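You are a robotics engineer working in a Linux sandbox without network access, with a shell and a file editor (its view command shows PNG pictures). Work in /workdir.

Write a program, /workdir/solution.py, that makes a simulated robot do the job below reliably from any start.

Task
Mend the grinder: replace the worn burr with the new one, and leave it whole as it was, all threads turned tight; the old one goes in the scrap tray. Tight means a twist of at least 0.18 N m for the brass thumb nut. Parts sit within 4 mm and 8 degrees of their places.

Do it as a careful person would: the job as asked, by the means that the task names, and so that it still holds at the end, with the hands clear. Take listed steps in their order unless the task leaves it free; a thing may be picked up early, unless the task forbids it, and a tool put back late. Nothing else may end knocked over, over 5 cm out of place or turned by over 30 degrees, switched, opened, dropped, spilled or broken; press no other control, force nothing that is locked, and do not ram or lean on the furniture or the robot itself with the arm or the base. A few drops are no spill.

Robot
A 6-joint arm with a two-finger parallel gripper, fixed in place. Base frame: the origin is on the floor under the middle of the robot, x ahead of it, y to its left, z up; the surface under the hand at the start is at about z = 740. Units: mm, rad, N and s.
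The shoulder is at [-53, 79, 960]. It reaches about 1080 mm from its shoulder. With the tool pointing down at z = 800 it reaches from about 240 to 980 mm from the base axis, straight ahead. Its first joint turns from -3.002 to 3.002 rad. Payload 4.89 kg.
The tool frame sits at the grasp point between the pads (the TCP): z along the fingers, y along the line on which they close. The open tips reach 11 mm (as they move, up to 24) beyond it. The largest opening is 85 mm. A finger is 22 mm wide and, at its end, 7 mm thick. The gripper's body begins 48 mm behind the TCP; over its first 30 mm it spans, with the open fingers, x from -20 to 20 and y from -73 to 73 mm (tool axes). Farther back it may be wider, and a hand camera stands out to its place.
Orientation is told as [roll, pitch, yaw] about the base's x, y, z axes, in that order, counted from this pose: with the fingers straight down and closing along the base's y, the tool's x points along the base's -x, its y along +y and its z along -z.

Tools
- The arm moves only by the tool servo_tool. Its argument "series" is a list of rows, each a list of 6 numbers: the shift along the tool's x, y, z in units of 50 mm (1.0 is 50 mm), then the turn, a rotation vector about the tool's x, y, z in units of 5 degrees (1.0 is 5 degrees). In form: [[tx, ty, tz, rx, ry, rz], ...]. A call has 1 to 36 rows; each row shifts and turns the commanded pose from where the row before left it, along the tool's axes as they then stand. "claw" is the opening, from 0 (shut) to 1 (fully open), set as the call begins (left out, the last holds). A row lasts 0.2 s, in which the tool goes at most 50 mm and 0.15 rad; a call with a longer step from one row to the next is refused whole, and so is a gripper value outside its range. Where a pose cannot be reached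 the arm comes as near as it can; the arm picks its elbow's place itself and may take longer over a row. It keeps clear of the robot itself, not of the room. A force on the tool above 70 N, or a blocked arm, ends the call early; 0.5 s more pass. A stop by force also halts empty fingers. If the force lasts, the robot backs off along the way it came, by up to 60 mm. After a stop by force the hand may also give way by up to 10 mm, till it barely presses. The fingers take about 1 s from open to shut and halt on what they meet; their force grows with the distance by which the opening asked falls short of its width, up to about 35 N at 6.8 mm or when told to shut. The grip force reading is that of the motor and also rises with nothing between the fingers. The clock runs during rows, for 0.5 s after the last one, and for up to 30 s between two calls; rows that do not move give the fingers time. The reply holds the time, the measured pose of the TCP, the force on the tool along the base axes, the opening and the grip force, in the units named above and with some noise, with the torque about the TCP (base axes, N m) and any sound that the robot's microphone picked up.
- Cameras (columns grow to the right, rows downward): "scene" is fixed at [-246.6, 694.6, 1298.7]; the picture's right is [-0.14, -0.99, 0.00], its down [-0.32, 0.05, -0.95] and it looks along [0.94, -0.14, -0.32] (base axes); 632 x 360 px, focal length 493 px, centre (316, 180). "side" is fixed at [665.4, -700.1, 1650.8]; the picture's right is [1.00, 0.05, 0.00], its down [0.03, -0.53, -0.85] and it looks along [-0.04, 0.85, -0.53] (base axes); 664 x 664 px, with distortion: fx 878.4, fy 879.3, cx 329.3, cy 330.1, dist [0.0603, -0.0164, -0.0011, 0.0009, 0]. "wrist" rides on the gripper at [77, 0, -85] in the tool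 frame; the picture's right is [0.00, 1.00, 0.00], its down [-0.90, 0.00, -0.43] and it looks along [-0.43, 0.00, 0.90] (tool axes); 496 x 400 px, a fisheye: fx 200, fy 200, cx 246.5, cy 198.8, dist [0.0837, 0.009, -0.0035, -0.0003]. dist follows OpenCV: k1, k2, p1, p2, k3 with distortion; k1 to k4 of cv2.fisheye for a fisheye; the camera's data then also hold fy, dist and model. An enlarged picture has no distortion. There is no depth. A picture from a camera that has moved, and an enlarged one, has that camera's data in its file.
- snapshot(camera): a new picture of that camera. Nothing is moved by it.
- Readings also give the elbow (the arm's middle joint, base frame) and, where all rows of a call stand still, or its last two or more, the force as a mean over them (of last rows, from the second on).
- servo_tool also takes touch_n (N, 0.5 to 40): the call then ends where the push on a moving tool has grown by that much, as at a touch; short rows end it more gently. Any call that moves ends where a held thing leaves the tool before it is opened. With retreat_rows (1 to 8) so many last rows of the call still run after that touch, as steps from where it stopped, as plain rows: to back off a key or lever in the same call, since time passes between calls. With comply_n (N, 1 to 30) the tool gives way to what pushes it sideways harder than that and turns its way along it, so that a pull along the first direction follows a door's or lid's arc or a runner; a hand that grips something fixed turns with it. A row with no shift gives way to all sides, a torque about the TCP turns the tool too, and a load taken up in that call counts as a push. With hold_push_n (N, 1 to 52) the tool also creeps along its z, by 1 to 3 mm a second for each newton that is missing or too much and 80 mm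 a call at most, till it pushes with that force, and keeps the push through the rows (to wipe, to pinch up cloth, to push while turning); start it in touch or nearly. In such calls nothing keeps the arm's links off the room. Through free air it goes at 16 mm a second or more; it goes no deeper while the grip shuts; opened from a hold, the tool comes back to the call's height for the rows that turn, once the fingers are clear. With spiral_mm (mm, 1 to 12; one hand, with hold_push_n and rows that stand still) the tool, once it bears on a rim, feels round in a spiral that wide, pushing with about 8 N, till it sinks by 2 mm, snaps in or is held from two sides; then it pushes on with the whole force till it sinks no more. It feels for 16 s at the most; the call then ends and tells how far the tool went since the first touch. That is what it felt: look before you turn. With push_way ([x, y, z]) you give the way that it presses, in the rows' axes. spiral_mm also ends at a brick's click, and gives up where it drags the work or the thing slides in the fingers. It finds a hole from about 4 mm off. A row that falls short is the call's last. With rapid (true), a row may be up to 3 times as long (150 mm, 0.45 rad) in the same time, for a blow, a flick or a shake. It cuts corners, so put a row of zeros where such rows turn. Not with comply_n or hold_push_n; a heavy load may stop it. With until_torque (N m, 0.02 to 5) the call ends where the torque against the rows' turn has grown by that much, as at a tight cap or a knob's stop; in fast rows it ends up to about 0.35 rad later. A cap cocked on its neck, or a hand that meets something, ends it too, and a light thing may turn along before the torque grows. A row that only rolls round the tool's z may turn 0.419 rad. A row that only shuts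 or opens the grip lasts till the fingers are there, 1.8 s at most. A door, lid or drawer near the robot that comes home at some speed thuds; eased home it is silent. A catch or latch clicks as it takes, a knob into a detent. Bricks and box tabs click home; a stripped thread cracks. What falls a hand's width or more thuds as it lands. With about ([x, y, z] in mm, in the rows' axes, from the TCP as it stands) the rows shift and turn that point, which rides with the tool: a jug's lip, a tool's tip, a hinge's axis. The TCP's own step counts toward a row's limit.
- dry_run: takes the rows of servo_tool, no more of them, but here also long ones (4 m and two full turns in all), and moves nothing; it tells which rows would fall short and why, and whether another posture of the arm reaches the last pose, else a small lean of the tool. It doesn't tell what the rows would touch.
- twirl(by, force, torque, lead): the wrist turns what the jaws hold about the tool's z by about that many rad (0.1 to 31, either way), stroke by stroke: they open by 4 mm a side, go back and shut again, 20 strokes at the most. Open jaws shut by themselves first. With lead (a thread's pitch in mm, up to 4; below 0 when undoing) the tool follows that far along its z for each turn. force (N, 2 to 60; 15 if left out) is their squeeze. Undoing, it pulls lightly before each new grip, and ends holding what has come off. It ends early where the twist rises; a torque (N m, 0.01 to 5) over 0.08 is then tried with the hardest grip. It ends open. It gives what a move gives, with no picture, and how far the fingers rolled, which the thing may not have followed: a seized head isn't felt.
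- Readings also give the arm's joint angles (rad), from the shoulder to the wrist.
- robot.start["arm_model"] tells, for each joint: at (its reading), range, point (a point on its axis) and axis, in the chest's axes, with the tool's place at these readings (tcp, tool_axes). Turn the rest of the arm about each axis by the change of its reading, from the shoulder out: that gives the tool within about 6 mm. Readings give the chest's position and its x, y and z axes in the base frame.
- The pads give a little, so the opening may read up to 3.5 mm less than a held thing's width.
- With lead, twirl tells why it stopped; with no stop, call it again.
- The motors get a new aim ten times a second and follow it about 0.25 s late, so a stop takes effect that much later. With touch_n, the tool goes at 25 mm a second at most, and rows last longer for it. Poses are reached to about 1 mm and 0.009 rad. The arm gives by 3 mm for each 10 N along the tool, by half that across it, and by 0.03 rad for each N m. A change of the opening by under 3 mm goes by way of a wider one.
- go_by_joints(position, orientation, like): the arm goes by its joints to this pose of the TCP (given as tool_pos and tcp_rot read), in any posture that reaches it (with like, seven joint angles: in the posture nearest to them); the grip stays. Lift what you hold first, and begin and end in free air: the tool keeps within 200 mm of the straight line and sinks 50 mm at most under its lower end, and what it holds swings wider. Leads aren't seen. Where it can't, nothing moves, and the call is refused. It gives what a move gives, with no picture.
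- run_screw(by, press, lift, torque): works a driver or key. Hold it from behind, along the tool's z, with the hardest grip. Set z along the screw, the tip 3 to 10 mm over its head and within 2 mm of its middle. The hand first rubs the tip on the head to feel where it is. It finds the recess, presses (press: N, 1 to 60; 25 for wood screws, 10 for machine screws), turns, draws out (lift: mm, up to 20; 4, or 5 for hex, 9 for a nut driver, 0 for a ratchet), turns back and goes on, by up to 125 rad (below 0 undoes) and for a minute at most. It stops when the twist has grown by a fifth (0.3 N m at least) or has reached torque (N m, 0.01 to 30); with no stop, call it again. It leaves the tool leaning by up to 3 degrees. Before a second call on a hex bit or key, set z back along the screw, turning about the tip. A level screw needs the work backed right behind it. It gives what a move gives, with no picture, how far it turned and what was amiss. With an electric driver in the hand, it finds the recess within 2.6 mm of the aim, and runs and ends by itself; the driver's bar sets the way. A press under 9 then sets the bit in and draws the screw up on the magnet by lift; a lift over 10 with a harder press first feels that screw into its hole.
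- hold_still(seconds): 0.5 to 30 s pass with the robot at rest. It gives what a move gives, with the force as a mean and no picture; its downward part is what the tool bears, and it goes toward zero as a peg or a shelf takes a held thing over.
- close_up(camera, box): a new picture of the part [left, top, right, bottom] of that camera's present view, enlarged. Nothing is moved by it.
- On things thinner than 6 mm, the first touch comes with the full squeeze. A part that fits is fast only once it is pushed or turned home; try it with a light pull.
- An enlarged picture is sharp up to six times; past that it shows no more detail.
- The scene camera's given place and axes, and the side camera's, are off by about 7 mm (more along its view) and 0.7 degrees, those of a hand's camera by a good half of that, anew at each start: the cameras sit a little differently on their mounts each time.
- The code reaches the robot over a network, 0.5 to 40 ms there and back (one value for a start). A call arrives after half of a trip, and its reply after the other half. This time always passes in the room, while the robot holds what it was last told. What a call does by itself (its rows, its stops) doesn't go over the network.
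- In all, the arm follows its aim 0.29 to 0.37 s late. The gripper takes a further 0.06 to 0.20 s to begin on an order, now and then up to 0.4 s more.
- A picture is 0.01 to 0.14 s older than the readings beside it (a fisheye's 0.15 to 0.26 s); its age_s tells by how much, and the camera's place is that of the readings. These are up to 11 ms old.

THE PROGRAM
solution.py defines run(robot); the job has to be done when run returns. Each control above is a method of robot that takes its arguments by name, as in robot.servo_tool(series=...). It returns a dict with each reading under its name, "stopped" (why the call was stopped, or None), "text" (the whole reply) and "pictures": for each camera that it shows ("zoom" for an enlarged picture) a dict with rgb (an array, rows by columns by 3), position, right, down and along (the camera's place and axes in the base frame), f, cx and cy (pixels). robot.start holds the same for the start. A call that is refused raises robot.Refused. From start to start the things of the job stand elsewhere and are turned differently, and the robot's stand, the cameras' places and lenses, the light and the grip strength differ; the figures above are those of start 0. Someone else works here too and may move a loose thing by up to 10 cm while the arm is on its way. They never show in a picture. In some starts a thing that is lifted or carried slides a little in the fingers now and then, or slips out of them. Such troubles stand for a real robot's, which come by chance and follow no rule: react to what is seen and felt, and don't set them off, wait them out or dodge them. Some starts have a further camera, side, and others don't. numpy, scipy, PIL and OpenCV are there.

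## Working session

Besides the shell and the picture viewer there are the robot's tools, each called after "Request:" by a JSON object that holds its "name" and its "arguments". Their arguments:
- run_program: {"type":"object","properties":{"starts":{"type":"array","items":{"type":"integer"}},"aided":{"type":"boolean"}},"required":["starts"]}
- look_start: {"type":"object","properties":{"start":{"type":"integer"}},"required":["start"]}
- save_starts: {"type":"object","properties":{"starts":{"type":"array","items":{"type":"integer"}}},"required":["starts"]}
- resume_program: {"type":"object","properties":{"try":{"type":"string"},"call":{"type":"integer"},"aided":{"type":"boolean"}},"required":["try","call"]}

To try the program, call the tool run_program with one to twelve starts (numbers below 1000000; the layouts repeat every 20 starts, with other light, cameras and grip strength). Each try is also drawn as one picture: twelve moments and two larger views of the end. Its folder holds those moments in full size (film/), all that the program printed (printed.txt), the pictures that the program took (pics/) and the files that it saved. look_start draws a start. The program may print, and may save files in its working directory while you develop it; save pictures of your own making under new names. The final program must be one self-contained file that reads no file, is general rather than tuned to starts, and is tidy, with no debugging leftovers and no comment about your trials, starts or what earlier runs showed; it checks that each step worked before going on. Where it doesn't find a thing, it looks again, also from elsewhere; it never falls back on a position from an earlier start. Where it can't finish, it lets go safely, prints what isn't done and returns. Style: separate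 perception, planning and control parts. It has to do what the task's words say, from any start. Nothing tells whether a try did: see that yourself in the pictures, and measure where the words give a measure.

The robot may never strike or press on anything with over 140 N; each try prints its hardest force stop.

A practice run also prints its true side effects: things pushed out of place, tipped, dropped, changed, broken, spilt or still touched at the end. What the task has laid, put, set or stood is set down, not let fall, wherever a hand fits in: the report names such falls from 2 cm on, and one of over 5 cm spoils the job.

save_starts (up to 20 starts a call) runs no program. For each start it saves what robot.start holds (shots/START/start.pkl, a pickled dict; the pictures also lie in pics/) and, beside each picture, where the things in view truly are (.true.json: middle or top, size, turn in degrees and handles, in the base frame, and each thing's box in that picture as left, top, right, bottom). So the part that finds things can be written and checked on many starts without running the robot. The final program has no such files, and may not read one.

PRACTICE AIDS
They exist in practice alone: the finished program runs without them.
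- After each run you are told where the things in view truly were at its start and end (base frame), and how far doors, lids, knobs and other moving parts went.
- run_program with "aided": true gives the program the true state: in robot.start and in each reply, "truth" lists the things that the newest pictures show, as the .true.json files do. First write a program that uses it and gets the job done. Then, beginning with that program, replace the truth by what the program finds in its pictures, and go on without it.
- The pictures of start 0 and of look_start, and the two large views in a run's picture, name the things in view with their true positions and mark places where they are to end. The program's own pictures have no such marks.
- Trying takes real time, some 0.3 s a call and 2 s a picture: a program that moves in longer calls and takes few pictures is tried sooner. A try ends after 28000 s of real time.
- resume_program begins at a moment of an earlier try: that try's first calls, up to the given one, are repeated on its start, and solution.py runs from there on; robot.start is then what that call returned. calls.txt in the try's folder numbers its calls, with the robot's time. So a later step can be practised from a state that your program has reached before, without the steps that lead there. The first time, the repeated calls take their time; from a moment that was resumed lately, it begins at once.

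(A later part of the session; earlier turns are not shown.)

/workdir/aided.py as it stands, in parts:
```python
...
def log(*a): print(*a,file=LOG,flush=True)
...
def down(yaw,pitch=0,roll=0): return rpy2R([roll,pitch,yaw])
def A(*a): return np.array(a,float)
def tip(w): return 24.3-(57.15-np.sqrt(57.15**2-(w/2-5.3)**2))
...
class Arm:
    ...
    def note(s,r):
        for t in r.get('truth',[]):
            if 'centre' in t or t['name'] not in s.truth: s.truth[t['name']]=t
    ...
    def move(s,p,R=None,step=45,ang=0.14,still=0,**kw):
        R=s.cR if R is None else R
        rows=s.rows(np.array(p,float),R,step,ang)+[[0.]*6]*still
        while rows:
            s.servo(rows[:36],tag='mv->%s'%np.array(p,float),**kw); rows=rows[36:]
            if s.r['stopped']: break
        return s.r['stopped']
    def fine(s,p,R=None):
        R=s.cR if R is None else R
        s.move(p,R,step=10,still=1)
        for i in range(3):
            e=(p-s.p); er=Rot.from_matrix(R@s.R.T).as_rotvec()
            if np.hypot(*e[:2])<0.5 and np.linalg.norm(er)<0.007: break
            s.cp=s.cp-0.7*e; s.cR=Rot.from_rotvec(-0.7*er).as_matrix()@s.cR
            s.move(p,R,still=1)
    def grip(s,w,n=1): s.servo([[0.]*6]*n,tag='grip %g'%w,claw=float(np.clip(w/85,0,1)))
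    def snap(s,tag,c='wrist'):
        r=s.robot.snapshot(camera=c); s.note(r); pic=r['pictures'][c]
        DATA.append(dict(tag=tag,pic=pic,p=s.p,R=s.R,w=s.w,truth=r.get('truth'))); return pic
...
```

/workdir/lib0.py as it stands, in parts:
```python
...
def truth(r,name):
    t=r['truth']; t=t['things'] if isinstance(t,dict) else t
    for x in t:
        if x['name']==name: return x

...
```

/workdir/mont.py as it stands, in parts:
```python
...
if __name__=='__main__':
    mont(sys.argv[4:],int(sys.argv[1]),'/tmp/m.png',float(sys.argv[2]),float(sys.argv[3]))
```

```bash
cd /workdir; cat > /tmp/a.py <<'E'
import pickle,glob,numpy as np
np.set_printoptions(precision=1,suppress=True)
N=dict(lid='grinder lid',hopper='grinder hopper',carrier='ring carrier',nut='brass thumb nut',auger='bean auger',worn='worn burr',new='new burr')
for d in sorted(glob.glob('runs/013*')):
    D=pickle.load(open(d+'/data.pkl','rb')); out=[]
    for e in D:
        if 'held' in e['tag']:
            n=e['tag'].split()[0]
            t=[t for t in e['truth'] if t['name']==N[n]]
            if t: out.append('%s%s w%.1f'%(n,e['R'].T@(np.array(t[0]['centre'])-e['p']),e['w']))
    print(d,'\n  ','\n   '.join(' '.join(out[i:i+6]) for i in range(0,len(out),6)))
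E
python3 /tmp/a.py | tr -s ' '; ls runs/013_start1/film; grep -n "" runs/013_start1/calls.txt | awk '$2>278 && $2<290' | head -12;  grep -n "" runs/013_start16/calls.txt | tail -6
```

```text
runs/013_start1 
 lid[ 0.2 -0.5 22.1] w23.0 lid[ 0. 0.5 21.6] w23.0 hopper[-0. 47.5 48.9] w4.3 hopper[-0.4 47.8 48.1] w4.3 carrier[ 0.2 0. 29.9] w44.4 carrier[-0.1 -0.6 29.7] w44.4
 nut[ 1.4 0.2 21.2] w26.3 nut[ 1.8 -0.2 21.3] w26.3 auger[-0. 0.3 20.5] w21.9 auger[-0.4 0.2 20.3] w21.9 worn[-0.7 -0.2 14. ] w35.9 worn[-0.7 0.5 14. ] w35.9
 new[-0.1 -0.1 13.4] w35.8 new[ 69.9 173.4 179.3] w0.0 auger[ 0.5 -0.5 18.9] w21.8 auger[ 1.1 0.4 19.4] w21.8 nut[ 0.4 -0.3 19.9] w25.9 nut[-0.5 0. 19.9] w25.9
 carrier[ 0.4 -0. 28.7] w44.2 carrier[ 0.4 0.6 31. ] w44.2 hopper[ 0.1 47.9 49.1] w4.4 hopper[ 0. 47.9 50. ] w4.4 lid[ 0.3 0.1 21.7] w23.3 lid[ 0.6 -0.3 21.8] w23.3
runs/013_start15 
 lid[ 0.2 0.4 21.6] w23.2 lid[ 0.2 -0.3 22. ] w23.2 hopper[ 0.5 47.7 49.1] w4.3 hopper[ 0. 47.7 49.7] w4.3 carrier[-0.1 0.5 29.2] w43.9 carrier[ 0.4 0.2 29.5] w43.9
 nut[-0.3 0.1 21.3] w25.7 nut[-0.3 0.3 21.2] w25.7 auger[-0.4 -0.3 20.5] w22.2 auger[-1. 0.2 20.4] w22.2 worn[-0.9 0.4 13.6] w36.0 worn[-1.1 -0.3 13.6] w36.0
 new[-0.8 0.4 12.2] w35.1 new[-1.3 -0.2 13.1] w35.1 auger[-0.2 -0.4 19.2] w22.3 auger[-0.5 -0.4 19.3] w22.3 nut[ 1.2 -0.4 20. ] w26.1 nut[ 0.4 -0.4 20.3] w26.1
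 carrier[ 0.9 0.2 29.2] w43.8 carrier[ 0.8 -0.5 29.9] w43.8 hopper[ 0.5 47.7 49.6] w4.3 hopper[ 0.2 47.4 50. ] w4.3 lid[-0.4 -0.1 23.2] w23.3 lid[ 0.1 0.2 22.9] w23.3
runs/013_start16 
 lid[ 0.7 -0.1 22.3] w23.3 lid[ 0.7 0.1 22.8] w23.3 hopper[-0.3 48. 48.5] w4.5 hopper[-0.1 47.9 48.9] w4.5 carrier[-0. 0.1 29.5] w43.9 carrier[-0.2 0.3 29.9] w43.9
 nut[-0.2 -0.1 20.8] w25.3 nut[ 0.4 0.4 24.2] w25.3 auger[-1. -0.2 18.8] w21.6 auger[ 0.4 -0.3 19.9] w21.3 worn[-0.6 -0.1 14.5] w36.0
runs/013_start2 
 lid[ 0.7 0.1 21.7] w22.9 lid[ 0.6 0.6 22.2] w22.9 hopper[ 0.7 47.8 48.1] w4.3 hopper[ 0.5 48.2 48.4] w4.3 carrier[ 0.1 -0.1 29.2] w44.2 carrier[ 0.1 -0. 28.9] w44.2
 nut[-0.3 0.5 21.6] w26.0 nut[ 0.1 -0.3 21.4] w26.0 auger[-0.7 0.4 19.5] w21.9 auger[-0.6 -0.2 19.7] w21.9 worn[-0.5 0.1 13.6] w35.7 worn[-0. -0.4 13.2] w35.7
 new[ 0.4 0.2 13.6] w35.6 new[ 0.6 0. 13.7] w35.6 auger[ 0.8 -0.1 20.2] w21.2 auger[-0.3 0.3 19.8] w21.2 nut[ 0.1 0.4 21.1] w25.9 nut[ 0.5 0.2 20.6] w25.9
 carrier[-0.3 0.3 30.1] w44.0 carrier[-0.1 0.5 30.3] w44.0 hopper[ 0.4 47.7 48.4] w4.1 hopper[ 0.1 47.4 48.8] w4.1 lid[-0.5 -0.2 22.6] w23.4 lid[-0.9 0. 22.2] w23.4
runs/013_start4 
 lid[ 0.1 0.3 21.8] w23.2 lid[-0.3 0.1 21. ] w23.2 hopper[-0.1 47.7 47.6] w4.2 hopper[-0. 48.3 47.6] w4.2 carrier[-1.1 0.2 29.5] w44.0 carrier[-0.6 -0. 28.9] w44.0
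 nut[-1. -0.1 19.2] w25.8 nut[-0.4 -0.2 19.7] w25.8 auger[ 0.7 -0.3 19.3] w21.4 auger[ 1.1 0. 19.4] w21.4 worn[ 1.5 0. 14.4] w36.2 worn[ 0.7 0.1 14.4] w36.2
 new[ 0.6 -0.1 13.4] w34.0 new[-0.2 0.1 13.4] w34.0 auger[ 1.3 -0.1 20.8] w21.1 auger[ 1.5 0.4 20.2] w21.1 nut[-1.3 0.2 20.7] w25.5 nut[-0.7 0.4 20. ] w25.5
 carrier[-1.7 0.2 28.9] w44.2 carrier[-1.3 -0.1 28.7] w44.2 hopper[-0.1 47.7 48.9] w3.8 hopper[ 0.2 47.9 49. ] w3.8 lid[ 0.1 0.2 21.2] w23.1 lid[ 0.1 -0.4 20.9] w23.1
runs/013_start9 
 lid[ 0.4 0.6 22.4] w23.1 lid[ 0.3 0.4 22.1] w23.1 hopper[-0.1 48.5 50.4] w4.3 hopper[ 0.2 47.7 50.5] w4.3 carrier[ 0.3 -0. 29.9] w44.2 carrier[ 0.6 -0.5 29.3] w44.2
 nut[ 0.2 -0.1 23.9] w27.3 nut[-0.2 -0.2 24.2] w27.3 auger[ 0.8 0.2 20.4] w22.1 auger[ 0.6 -0.3 21. ] w22.1 worn[-1.2 -0.3 14.4] w36.1 worn[-1.6 -0.1 14. ] w36.1
 new[-0.3 0.5 12. ] w35.5 new[ 0.1 -0.2 12.2] w35.5 auger[ 0.6 -0.3 18.7] w22.1 auger[ 0.3 -0.2 19.2] w22.1 nut[-0.8 -0.4 19.1] w27.2 nut[-0.7 -0.5 19.1] w27.2
00_0s.png
01_27s.png
02_50s.png
03_73s.png
04_99s.png
05_127s.png
06_182s.png
07_229s.png
08_285s.png
09_366s.png
10_512s.png
11_615s.png
181:181 278.4 s servo_tool
182:182 280.4 s servo_tool
183:183 281.6 s servo_tool
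184:184 283.4 s servo_tool
185:185 283.4 s close_up
186:186 285.5 s servo_tool
187:187 288.5 s servo_tool
188:188 289.7 s servo_tool
146:146 247.8 s servo_tool
147:147 249.9 s servo_tool
148:148 251.4 s servo_tool
149:149 253.2 s servo_tool
150:150 253.3 s close_up
151:151 256.9 s servo_tool
```

```bash
cd /workdir; sed -n '1,/^PARTS/p' aided.py > base.py; cat base.py - > solution.py <<'E'
def run(robot):
    a=Arm(robot)
    t=a.truth['ring carrier']; G=A(*t['centre'][:2],0); gy=np.radians(t['yaw']); ex=A(np.cos(gy),np.sin(gy),0); ey=A(-np.sin(gy),np.cos(gy),0); Y=gy+np.pi/2
    R=down(Y); B=A(*a.truth['new burr']['centre'][:2],0)
    def state(tag):
        r=robot.close_up(camera='wrist',box=[150,100,350,300]); a.note(r); t=a.truth['new burr']
        log('STATE',tag,a.r['time_s'],a.R.T@(np.array(t['centre'])-a.p),t['yaw'],t['tilt'],a.w,t['centre']); return t
    a.move(B+1100*Z,R,claw=47/85); a.move(B+850*Z)
    for k in range(5):
        t=state('before')
        if t['tilt']>5: break
        B=A(*t['centre'][:2],0); a.move(B+800*Z,claw=47/85); a.fine(B+Z*790); a.move(B+Z*(T+0.6+tip(36)),step=4,touch_n=6); a.grip(0); log('GRIP',a.p,a.F,a.w)
        a.move(a.cp+Z*10,step=3); state('lifted')
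        if a.move(a.cp+Z*150,step=30) or a.move(a.cp-ey*60,step=10) or a.move(B+a.cp[2]*Z,step=10):
            log('LOST',a.p); a.grip(85,4); state('lost'); a.snap('x'); continue
        state('carried')
        if a.move(B+780*Z,step=30): log('LOST',a.p); a.grip(85,4); state('lost'); continue
        state('down'); a.move(B+755*Z,step=2,touch_n=2.5); a.grip(47); a.move(B+820*Z)
E
```

```text
(no output)
```

Request:
{"name": "run_program", "arguments": {"starts": [1,16,21,36,7,9,10,17], "aided": true}}

```text
start 1: the program ran to its end; ended at 103 s after 89 calls; force stops 0; side effects: none; picture: runs/014_start1/film.png
truly, at the start (base frame, mm): new burr middle [403.0, 489.0, 752.0], turned -35.0 degrees; ring carrier middle [583.0, 421.0, 874.0], turned -45.0 degrees; hopper gasket middle [583.0, 421.0, 874.0], turned -45.0 degrees; grinder hopper middle [583.0, 421.0, 922.0], turned -45.0 degrees; grinder lid middle [583.0, 421.0, 972.0], turned -45.0 degrees; scrap tray top [838.0, 251.0, 744.0], turned -45.0 degrees
truly, at the end (base frame, mm): new burr middle [404.0, 488.0, 752.0], turned -34.0 degrees; ring carrier middle [583.0, 421.0, 874.0], turned -45.0 degrees; hopper gasket middle [583.0, 421.0, 874.0], turned -45.0 degrees; grinder hopper middle [583.0, 421.0, 922.0], turned -45.0 degrees; grinder lid middle [583.0, 421.0, 972.0], turned -45.0 degrees; scrap tray top [838.0, 251.0, 744.0], turned -45.0 degrees; coffee grinder middle [563.0, 400.0, 821.0], turned -45.0 degrees; grinder leaflet middle [552.0, 792.0, 873.0], turned -27.0 degrees

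start 16: the program ran to its end; ended at 102 s after 85 calls; force stops 0; side effects: none; picture: runs/014_start16/film.png
truly, at the start (base frame, mm): new burr middle [406.0, 308.0, 752.0], turned 119.0 degrees; ring carrier middle [689.0, 386.0, 874.0], turned -45.0 degrees; hopper gasket middle [689.0, 386.0, 874.0], turned -45.0 degrees; grinder hopper middle [689.0, 386.0, 922.0], turned -45.0 degrees; grinder lid middle [689.0, 386.0, 972.0], turned -45.0 degrees; scrap tray top [944.0, 216.0, 744.0], turned -45.0 degrees
truly, at the end (base frame, mm): new burr middle [409.0, 306.0, 752.0], turned 117.0 degrees; ring carrier middle [689.0, 386.0, 874.0], turned -45.0 degrees; hopper gasket middle [689.0, 386.0, 874.0], turned -45.0 degrees; grinder hopper middle [689.0, 386.0, 922.0], turned -45.0 degrees; grinder lid middle [689.0, 386.0, 972.0], turned -45.0 degrees; scrap tray top [944.0, 216.0, 744.0], turned -45.0 degrees; coffee grinder middle [668.0, 365.0, 821.0], turned -45.0 degrees

start 21: the program ran to its end; ended at 107 s after 89 calls; force stops 0; side effects: none; picture: runs/014_start21/film.png
truly, at the start (base frame, mm): new burr middle [403.0, 489.0, 752.0], turned -35.0 degrees; ring carrier middle [583.0, 421.0, 874.0], turned -45.0 degrees; hopper gasket middle [583.0, 421.0, 874.0], turned -45.0 degrees; grinder hopper middle [583.0, 421.0, 922.0], turned -45.0 degrees; grinder lid middle [583.0, 421.0, 972.0], turned -45.0 degrees; scrap tray top [838.0, 251.0, 744.0], turned -45.0 degrees
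truly, at the end (base frame, mm): new burr middle [404.0, 485.0, 752.0], turned -33.0 degrees; ring carrier middle [583.0, 421.0, 874.0], turned -45.0 degrees; hopper gasket middle [583.0, 421.0, 874.0], turned -45.0 degrees; grinder hopper middle [583.0, 421.0, 922.0], turned -45.0 degrees; grinder lid middle [583.0, 421.0, 972.0], turned -45.0 degrees; scrap tray top [838.0, 251.0, 744.0], turned -45.0 degrees; coffee grinder middle [563.0, 400.0, 821.0], turned -45.0 degrees; grinder leaflet middle [552.0, 792.0, 873.0], turned -27.0 degrees

start 36: the program ran to its end; ended at 108 s after 93 calls; force stops 0; side effects: none; picture: runs/014_start36/film.png
truly, at the start (base frame, mm): new burr middle [406.0, 308.0, 752.0], turned 119.0 degrees; ring carrier middle [689.0, 385.0, 874.0], turned -45.0 degrees; hopper gasket middle [689.0, 385.0, 874.0], turned -45.0 degrees; grinder hopper middle [689.0, 385.0, 922.0], turned -45.0 degrees; grinder lid middle [689.0, 385.0, 972.0], turned -45.0 degrees; scrap tray top [944.0, 216.0, 744.0], turned -45.0 degrees
truly, at the end (base frame, mm): new burr middle [456.0, 220.0, 752.0], turned 117.0 degrees; ring carrier middle [689.0, 385.0, 874.0], turned -45.0 degrees; hopper gasket middle [689.0, 385.0, 874.0], turned -45.0 degrees; grinder hopper middle [689.0, 385.0, 922.0], turned -45.0 degrees; grinder lid middle [689.0, 385.0, 972.0], turned -45.0 degrees; scrap tray top [944.0, 216.0, 744.0], turned -45.0 degrees; coffee grinder middle [669.0, 365.0, 821.0], turned -45.0 degrees

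start 7: the program ran to its end; ended at 19 s after 17 calls; force stops 0; side effects: none; picture: runs/014_start7/film.png
truly, at the start (base frame, mm): new burr middle [274.0, 518.0, 752.0], turned 108.0 degrees; ring carrier middle [619.0, 527.0, 874.0], turned -45.0 degrees; hopper gasket middle [619.0, 527.0, 874.0], turned -45.0 degrees; grinder hopper middle [619.0, 527.0, 922.0], turned -45.0 degrees; grinder lid middle [619.0, 527.0, 972.0], turned -45.0 degrees; scrap tray top [873.0, 357.0, 744.0], turned -45.0 degrees
truly, at the end (base frame, mm): new burr middle [97.0, 624.0, 755.0], turned 36.0 degrees; ring carrier middle [619.0, 527.0, 874.0], turned -45.0 degrees; hopper gasket middle [619.0, 527.0, 874.0], turned -45.0 degrees; grinder hopper middle [619.0, 527.0, 922.0], turned -45.0 degrees; grinder lid middle [619.0, 527.0, 972.0], turned -45.0 degrees; scrap tray top [873.0, 357.0, 744.0], turned -45.0 degrees; coffee grinder middle [598.0, 506.0, 821.0], turned -45.0 degrees

start 9: the program ran to its end; ended at 111 s after 91 calls; force stops 0; side effects: none; picture: runs/014_start9/film.png
truly, at the start (base frame, mm): new burr middle [331.0, 313.0, 752.0], turned 107.0 degrees; ring carrier middle [548.0, 456.0, 874.0], turned -45.0 degrees; hopper gasket middle [548.0, 456.0, 874.0], turned -45.0 degrees; grinder hopper middle [548.0, 456.0, 922.0], turned -45.0 degrees; grinder lid middle [548.0, 456.0, 972.0], turned -45.0 degrees; scrap tray top [803.0, 287.0, 744.0], turned -45.0 degrees
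truly, at the end (base frame, mm): new burr middle [329.0, 311.0, 752.0], turned 108.0 degrees; ring carrier middle [548.0, 456.0, 874.0], turned -45.0 degrees; hopper gasket middle [548.0, 456.0, 874.0], turned -45.0 degrees; grinder hopper middle [548.0, 456.0, 922.0], turned -45.0 degrees; grinder lid middle [548.0, 456.0, 972.0], turned -45.0 degrees; scrap tray top [803.0, 287.0, 744.0], turned -45.0 degrees; coffee grinder middle [527.0, 435.0, 821.0], turned -45.0 degrees

start 10: the program ran to its end; ended at 106 s after 88 calls; force stops 0; side effects: none; picture: runs/014_start10/film.png
truly, at the start (base frame, mm): new burr middle [292.0, 376.0, 752.0], turned 147.0 degrees; ring carrier middle [548.0, 456.0, 874.0], turned -45.0 degrees; hopper gasket middle [548.0, 456.0, 874.0], turned -45.0 degrees; grinder hopper middle [548.0, 456.0, 922.0], turned -45.0 degrees; grinder lid middle [548.0, 456.0, 972.0], turned -45.0 degrees; scrap tray top [803.0, 287.0, 744.0], turned -45.0 degrees; coffee grinder middle [527.0, 435.0, 821.0], turned -45.0 degrees
truly, at the end (base frame, mm): new burr middle [283.0, 383.0, 752.0], turned 144.0 degrees; ring carrier middle [548.0, 456.0, 874.0], turned -45.0 degrees; hopper gasket middle [548.0, 456.0, 874.0], turned -45.0 degrees; grinder hopper middle [548.0, 456.0, 922.0], turned -45.0 degrees; grinder lid middle [548.0, 456.0, 972.0], turned -45.0 degrees; scrap tray top [803.0, 287.0, 744.0], turned -45.0 degrees; coffee grinder middle [527.0, 435.0, 821.0], turned -45.0 degrees

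start 17: the program ran to its end; ended at 105 s after 91 calls; force stops 0; side effects: none; picture: runs/014_start17/film.png
truly, at the start (base frame, mm): new burr middle [292.0, 436.0, 752.0], turned -58.0 degrees; ring carrier middle [583.0, 491.0, 874.0], turned -45.0 degrees; hopper gasket middle [583.0, 491.0, 874.0], turned -45.0 degrees; grinder hopper middle [583.0, 491.0, 922.0], turned -45.0 degrees; grinder lid middle [583.0, 491.0, 972.0], turned -45.0 degrees; scrap tray top [838.0, 322.0, 744.0], turned -45.0 degrees
truly, at the end (base frame, mm): new burr middle [295.0, 438.0, 752.0], turned -63.0 degrees; ring carrier middle [583.0, 491.0, 874.0], turned -45.0 degrees; hopper gasket middle [583.0, 491.0, 874.0], turned -45.0 degrees; grinder hopper middle [583.0, 491.0, 922.0], turned -45.0 degrees; grinder lid middle [583.0, 491.0, 972.0], turned -45.0 degrees; scrap tray top [838.0, 322.0, 744.0], turned -45.0 degrees; coffee grinder middle [563.0, 471.0, 821.0], turned -45.0 degrees; grinder leaflet middle [562.0, 795.0, 873.0], turned -39.0 degrees
```

```bash
cd /workdir; cat > /tmp/b.py <<'E'
import glob,re,sys
for d in sorted(glob.glob(sys.argv[1])):
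    out=[]
    for l in open(d+'/log.txt'):
        if l.startswith('STATE') and 'before' not in l:
            m=re.match(r'STATE (\w+) \S+ \[(.*?)\] (\S+) (\S+) (\S+) (.*)',l); v=[float(x) for x in m[2].split()]
            out.append(('|' if m[1]=='lifted' else '')+('%.0f,%.0f/%.0f/%s'%(v[0],v[2],float(m[3]),m[4]) if m[1]!='lost' else 'LOST tilt %s at %s'%(m[4],m[6])))
        if 'held thing left' in l: out.append('('+l[:75]+')')
    print(d,' '.join(out))
E
python3 /tmp/b.py 'runs/014*'
```

```text
runs/014_start1 |0,11/-35/0 0,11/-35/0 1,11/-35/0 |-1,12/-35/0 -0,12/-35/0 0,12/-35/0 |-0,12/-35/0 -0,13/-35/0 -0,12/-35/0 |0,12/-34/0 1,12/-34/0 -0,12/-34/0 |1,12/-34/0 1,12/-34/0 1,12/-34/0
runs/014_start10 |1,11/147/0 1,11/147/1 1,11/147/1 |-1,12/148/0 (mv->[292.   376.   923.47] t 38.2 p [290.9, 375.1, 920.4] r [-0.005, -0.002) LOST tilt 0 at [282.0, 383.0, 752.0] |-0,12/143/0 0,12/143/0 0,13/143/0 |-0,12/143/0 -0,12/143/0 -0,11/143/0 |-0,11/143/0 -1,12/143/1 -1,11/143/0
runs/014_start16 |2,11/118/0 1,11/118/0 1,11/118/0 |1,12/118/0 1,13/117/0 0,12/117/0 |-1,11/117/0 -1,11/117/0 -0,11/117/0 |-0,11/117/0 0,12/117/0 -0,11/117/0 |0,22/117/0 (mv->[406.   308.   923.47] t 98.8 p [405.9, 307.7, 808.2] r [0.0, 0.002, 0.) LOST tilt 0 at [409.0, 306.0, 752.0]
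runs/014_start17 |-0,11/-63/0 -1,11/-63/0 0,11/-63/0 |-0,12/-63/0 -1,12/-63/0 0,12/-63/0 |-1,11/-63/0 -1,11/-63/0 -1,14/-63/0 |-1,11/-63/0 -0,11/-63/0 -1,11/-63/0 |0,13/-63/0 0,13/-63/0 1,13/-63/0
runs/014_start21 |-0,11/-35/0 -0,12/-35/0 -1,11/-35/0 |0,11/-34/0 0,11/-34/0 0,12/-34/0 |2,11/-34/0 1,11/-34/0 1,11/-34/0 |2,12/-33/0 1,12/-33/0 2,11/-33/0 |1,12/-33/0 1,11/-33/0 1,12/-33/0
runs/014_start36 |26,23/115/0 25,173/115/0 24,31/115/0 |-0,12/116/0 -1,11/116/0 -0,11/116/0 |1,12/116/0 1,12/116/0 1,13/116/0 |-1,11/117/0 -2,11/117/0 -2,11/117/0 |-1,12/117/0 -1,12/117/0 -2,13/117/0
runs/014_start7 |1,12/108/0 (mv->[231.57 475.57 923.47] t 16.3 p [266.3, 510.2, 923.6] r [0.0, 0.002, 0.) LOST tilt 114 at [97.0, 624.0, 755.0]
runs/014_start9 |-0,11/107/0 -0,11/107/0 0,10/107/0 |-2,11/107/0 -2,11/107/0 -2,11/107/0 |-2,11/107/0 -1,11/107/0 -1,11/107/0 |1,11/108/0 1,11/108/0 1,12/108/0 |1,12/108/0 1,12/108/0 1,12/108/0
```

```bash
cd /workdir; grep -B5 -A0 "held thing left" runs/014_start16/log.txt runs/014_start7/log.txt runs/014_start10/log.txt -h | cut -c1-250; grep -h -A2 LOST runs/014_start7/log.txt | cut -c1-250; grep -h STATE runs/014_start17/log.txt | cut -c1-70| sed -n '10,12p;18,20p'; head -12 runs/014_start36/log.txt | cut -c1-170
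```

```text
mv->[406.   308.   763.47] t 94.7 p [406.7, 308.1, 763.4] r [0.0, 0.0, 0.784] F [0.1, -0.3, 0.0] T [-0.01, 0.02, 0.0] w 46.8 0.0 []
grip 0 t 96.1 p [406.7, 308.0, 763.4] r [0.0, 0.0, 0.784] F [-0.2, 1.1, 0.0] T [0.0, 0.01, 0.01] w 33.9 43.6 ['mean force: [-0.22, -0.1, 0.14]']
GRIP [406.7 308.  763.4] [-0.22 -0.1   0.14] 33.9
mv->[406.   308.   773.47] t 97.6 p [406.3, 307.9, 773.5] r [0.0, 0.0, 0.784] F [-1.0, -0.7, 2.3] T [-0.02, 0.04, -0.03] w 33.1 4.9 []
STATE lifted 97.6 [ 0.14  0.28 21.5 ] 117.0 0 33.1 [406.0, 308.0, 752.0]
mv->[406.   308.   923.47] t 98.8 p [405.9, 307.7, 808.2] r [0.0, 0.002, 0.784] F [-1.0, -0.7, 1.1] T [0.07, -0.12, 0.04] w 0.3 32.4 ['stopped in row 3: the held thing left the tool; the commanded pose is now the measured one']
--
grip 0 t 12.1 p [275.0, 518.4, 763.8] r [0.0, 0.002, 0.784] F [0.3, -0.9, 0.3] T [0.0, -0.03, -0.01] w 35.7 33.4 ['mean force: [0.12, -0.05, 0.37]']
GRIP [275.  518.4 763.8] [ 0.12 -0.05  0.37] 35.7
mv->[274.   518.   773.47] t 13.6 p [274.8, 517.6, 774.1] r [0.0, 0.002, 0.784] F [-0.2, -0.3, -1.8] T [0.0, 0.01, 0.01] w 35.7 33.3 []
STATE lifted 13.6 [ 0.97  0.14 12.1 ] 108.0 0 35.7 [274.0, 517.0, 762.0]
mv->[274.   518.   923.47] t 15.2 p [273.2, 517.4, 924.5] r [0.0, 0.002, 0.784] F [-0.6, 0.2, 0.7] T [0.01, 0.02, 0.02] w 32.3 1.1 ['heard: thud']
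mv->[231.57 475.57 923.47] t 16.3 p [266.3, 510.2, 923.6] r [0.0, 0.002, 0.784] F [0.0, -0.1, -0.5] T [-0.04, 0.0, 0.0] w 0.1 25.6 ['stopped in row 3: the held thing left the tool; the commanded pose is now the measured one']
--
mv->[292.   376.   763.47] t 33.2 p [292.6, 375.6, 763.6] r [-0.003, -0.004, 0.784] F [-0.6, 0.2, 0.1] T [0.0, -0.03, 0.0] w 47.3 0.1 []
grip 0 t 34.9 p [292.5, 375.6, 763.7] r [-0.002, -0.004, 0.784] F [0.3, 0.8, -0.3] T [0.0, 0.01, -0.02] w 35.3 29.1 ['mean force: [-0.11, -0.05, 0.3]']
GRIP [292.5 375.6 763.7] [-0.11 -0.05  0.3 ] 35.3
mv->[292.   376.   773.47] t 36.3 p [292.2, 375.8, 773.8] r [-0.003, -0.004, 0.784] F [-1.0, 0.2, -0.8] T [-0.01, 0.01, -0.01] w 35.3 29.1 []
STATE lifted 36.3 [-0.66 -0.39 11.8 ] 148.0 0 35.3 [293.0, 376.0, 762.0]
mv->[292.   376.   923.47] t 38.2 p [290.9, 375.1, 920.4] r [-0.005, -0.002, 0.784] F [-0.3, -0.3, 0.0] T [0.04, 0.01, 0.01] w 0.2 20.8 ['stopped in row 5: the held thing left the tool; the commanded pose is now the measured one']
LOST [266.3 510.2 923.6]
grip 85 t 18.9 p [266.4, 510.7, 923.2] r [0.0, 0.002, 0.785] F [-0.1, -0.1, -0.9] T [0.02, 0.03, -0.01] w 84.9 0.1 ['mean force: [0.0, 0.0, -0.11]']
STATE lost 18.9 [ 39.41 199.88 168.28] 36.0 114 84.9 [97.0, 624.0, 755.0]
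STATE lifted 52.4 [-1.39 -0.29 11.3 ] -63.0 0 34.1 [293.0, 437.0, 760.
STATE carried 57.8 [-0.61 -0.07 11.2 ] -63.0 0 34.1 [293.0, 437.0, 910
STATE down 59.4 [-1.17 -0.08 14.  ] -63.0 0 34.1 [292.0, 438.0, 764.0]
STATE lifted 92.9 [ 0.07  0.07 12.9 ] -63.0 0 33.9 [295.0, 439.0, 761.
STATE carried 98.3 [ 0.35 -0.21 13.1 ] -63.0 0 33.9 [293.0, 438.0, 911
STATE down 99.9 [ 1.02 -0.14 12.7 ] -63.0 0 33.9 [293.0, 436.0, 770.0]
mv->[ 406.  308. 1100.] t 2.0 p [402.2, 305.9, 1100.4] r [0.002, 0.003, 0.785] F [-0.4, 0.0, 0.3] T [0.0, -0.01, -0.02] w 47.3 0.2 []
mv->[406. 308. 850.] t 3.9 p [404.3, 310.3, 849.6] r [0.005, 0.005, 0.785] F [0.9, 0.4, 0.1] T [0.01, 0.02, -0.01] w 47.3 0.0 []
STATE before 3.9 [-0.06 -3.32 97.59] 119.0 0 47.3 [406.0, 308.0, 752.0]
mv->[406. 308. 800.] t 4.9 p [404.8, 308.3, 800.0] r [0.004, 0.004, 0.785] F [0.7, -0.3, 0.3] T [0.0, 0.01, 0.01] w 47.3 0.1 []
mv->[406. 308. 790.] t 6.1 p [405.1, 308.5, 788.7] r [0.004, 0.002, 0.785] F [-1.1, 0.4, 0.0] T [0.02, 0.0, 0.03] w 47.3 0.0 []
mv->[406. 308. 790.] t 7.1 p [406.2, 308.6, 789.3] r [0.004, 0.002, 0.785] F [0.0, 0.4, -0.4] T [-0.02, -0.03, 0.03] w 47.3 0.0 []
mv->[406. 308. 790.] t 8.1 p [405.5, 307.7, 790.0] r [-0.002, -0.005, 0.785] F [-0.2, -0.1, 0.1] T [0.0, 0.01, 0.01] w 47.3 0.0 []
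mv->[406. 308. 790.] t 9.0 p [406.7, 307.7, 789.7] r [-0.002, -0.005, 0.785] F [-0.3, -0.1, -0.5] T [0.01, -0.03, -0.01] w 47.3 0.1 []
mv->[406.   308.   763.47] t 11.0 p [404.5, 307.5, 763.5] r [-0.007, 0.001, 0.785] F [0.4, 0.8, 0.7] T [0.0, 0.0, -0.04] w 47.3 0.1 []
grip 0 t 12.6 p [404.6, 307.5, 763.9] r [-0.007, 0.0, 0.785] F [0.1, -0.2, 1.7] T [-0.01, -0.04, -0.01] w 0.0 25.1 ['mean force: [-0.38, -0.18, 1.17]']
GRIP [404.6 307.5 763.9] [-0.38 -0.18  1.17] 0.0
mv->[406.   308.   773.47] t 14.0 p [405.4, 307.7, 774.3] r [-0.009, 0.0, 0.785] F [-0.4, -0.2, -0.4] T [0.0, 0.03, 0.02] w 0.0 25.1 []
```

```bash
cd /workdir; cat > dv.py <<'E'
import numpy as np, cv2, pickle
def sheet(ims,n,size=330,out='/tmp/m.png',gamma=0.7,labels=None):
    T=[]
    for k,i in enumerate(ims):
        i=np.asarray(i)
        if i.ndim==2: i=np.dstack([i]*3)
        s=size/max(i.shape[:2]); i=cv2.resize(np.clip(i,0,255).astype('uint8'),None,fx=s,fy=s,interpolation=cv2.INTER_AREA)
        t=np.zeros((size,size,3),'uint8'); t[:i.shape[0],:i.shape[1]]=(255*(i[:size,:size]/255.)**gamma)
        if labels: cv2.putText(t,str(labels[k]),(2,12),0,0.42,(0,255,0),1)
        T.append(t)
    while len(T)%n: T.append(T[0]*0)
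    cv2.imwrite(out,np.vstack([np.hstack(T[i:i+n]) for i in range(0,len(T),n)])[...,::-1])
def load(d): return pickle.load(open('runs/'+d+'/data.pkl','rb'))
E
python3 -c "
from dv import *
D=load('013_start4'); print([e['tag'] for e in D])
I=[2,4,5,9,10,12,13,15,16,19,22,25,27,29,30,33,35,37,39,41,43,45,49,53]
sheet([D[i]['pic']['rgb'] for i in I],6,300,labels=[D[i]['tag'] for i in I])
"
```

```text
['overview', 'overview', 'lid calib', 'lid calib', 'lid calib', 'lid calib', 'lid calib', 'lid calib', 'lid calib', 'lid look', 'lid held', 'lid held', 'hopper look', 'hopper held', 'hopper held', 'carrier look', 'carrier held', 'carrier held', 'nut look', 'nut held', 'nut held', 'auger look', 'auger held', 'auger held', 'worn look', 'worn held', 'tray', 'tray', 'worn held', 'shaft', 'collar', 'bare', 'new look', 'new held', 'new held', 'new look', 'auger look', 'auger held', 'auger held', 'auger look', 'nut look', 'nut held', 'nut held', 'nut look', 'carrier look', 'carrier held', 'carrier held', 'carrier look', 'hopper look', 'hopper held', 'hopper held', 'hopper look', 'lid look', 'lid held', 'lid held', 'lid look']
```

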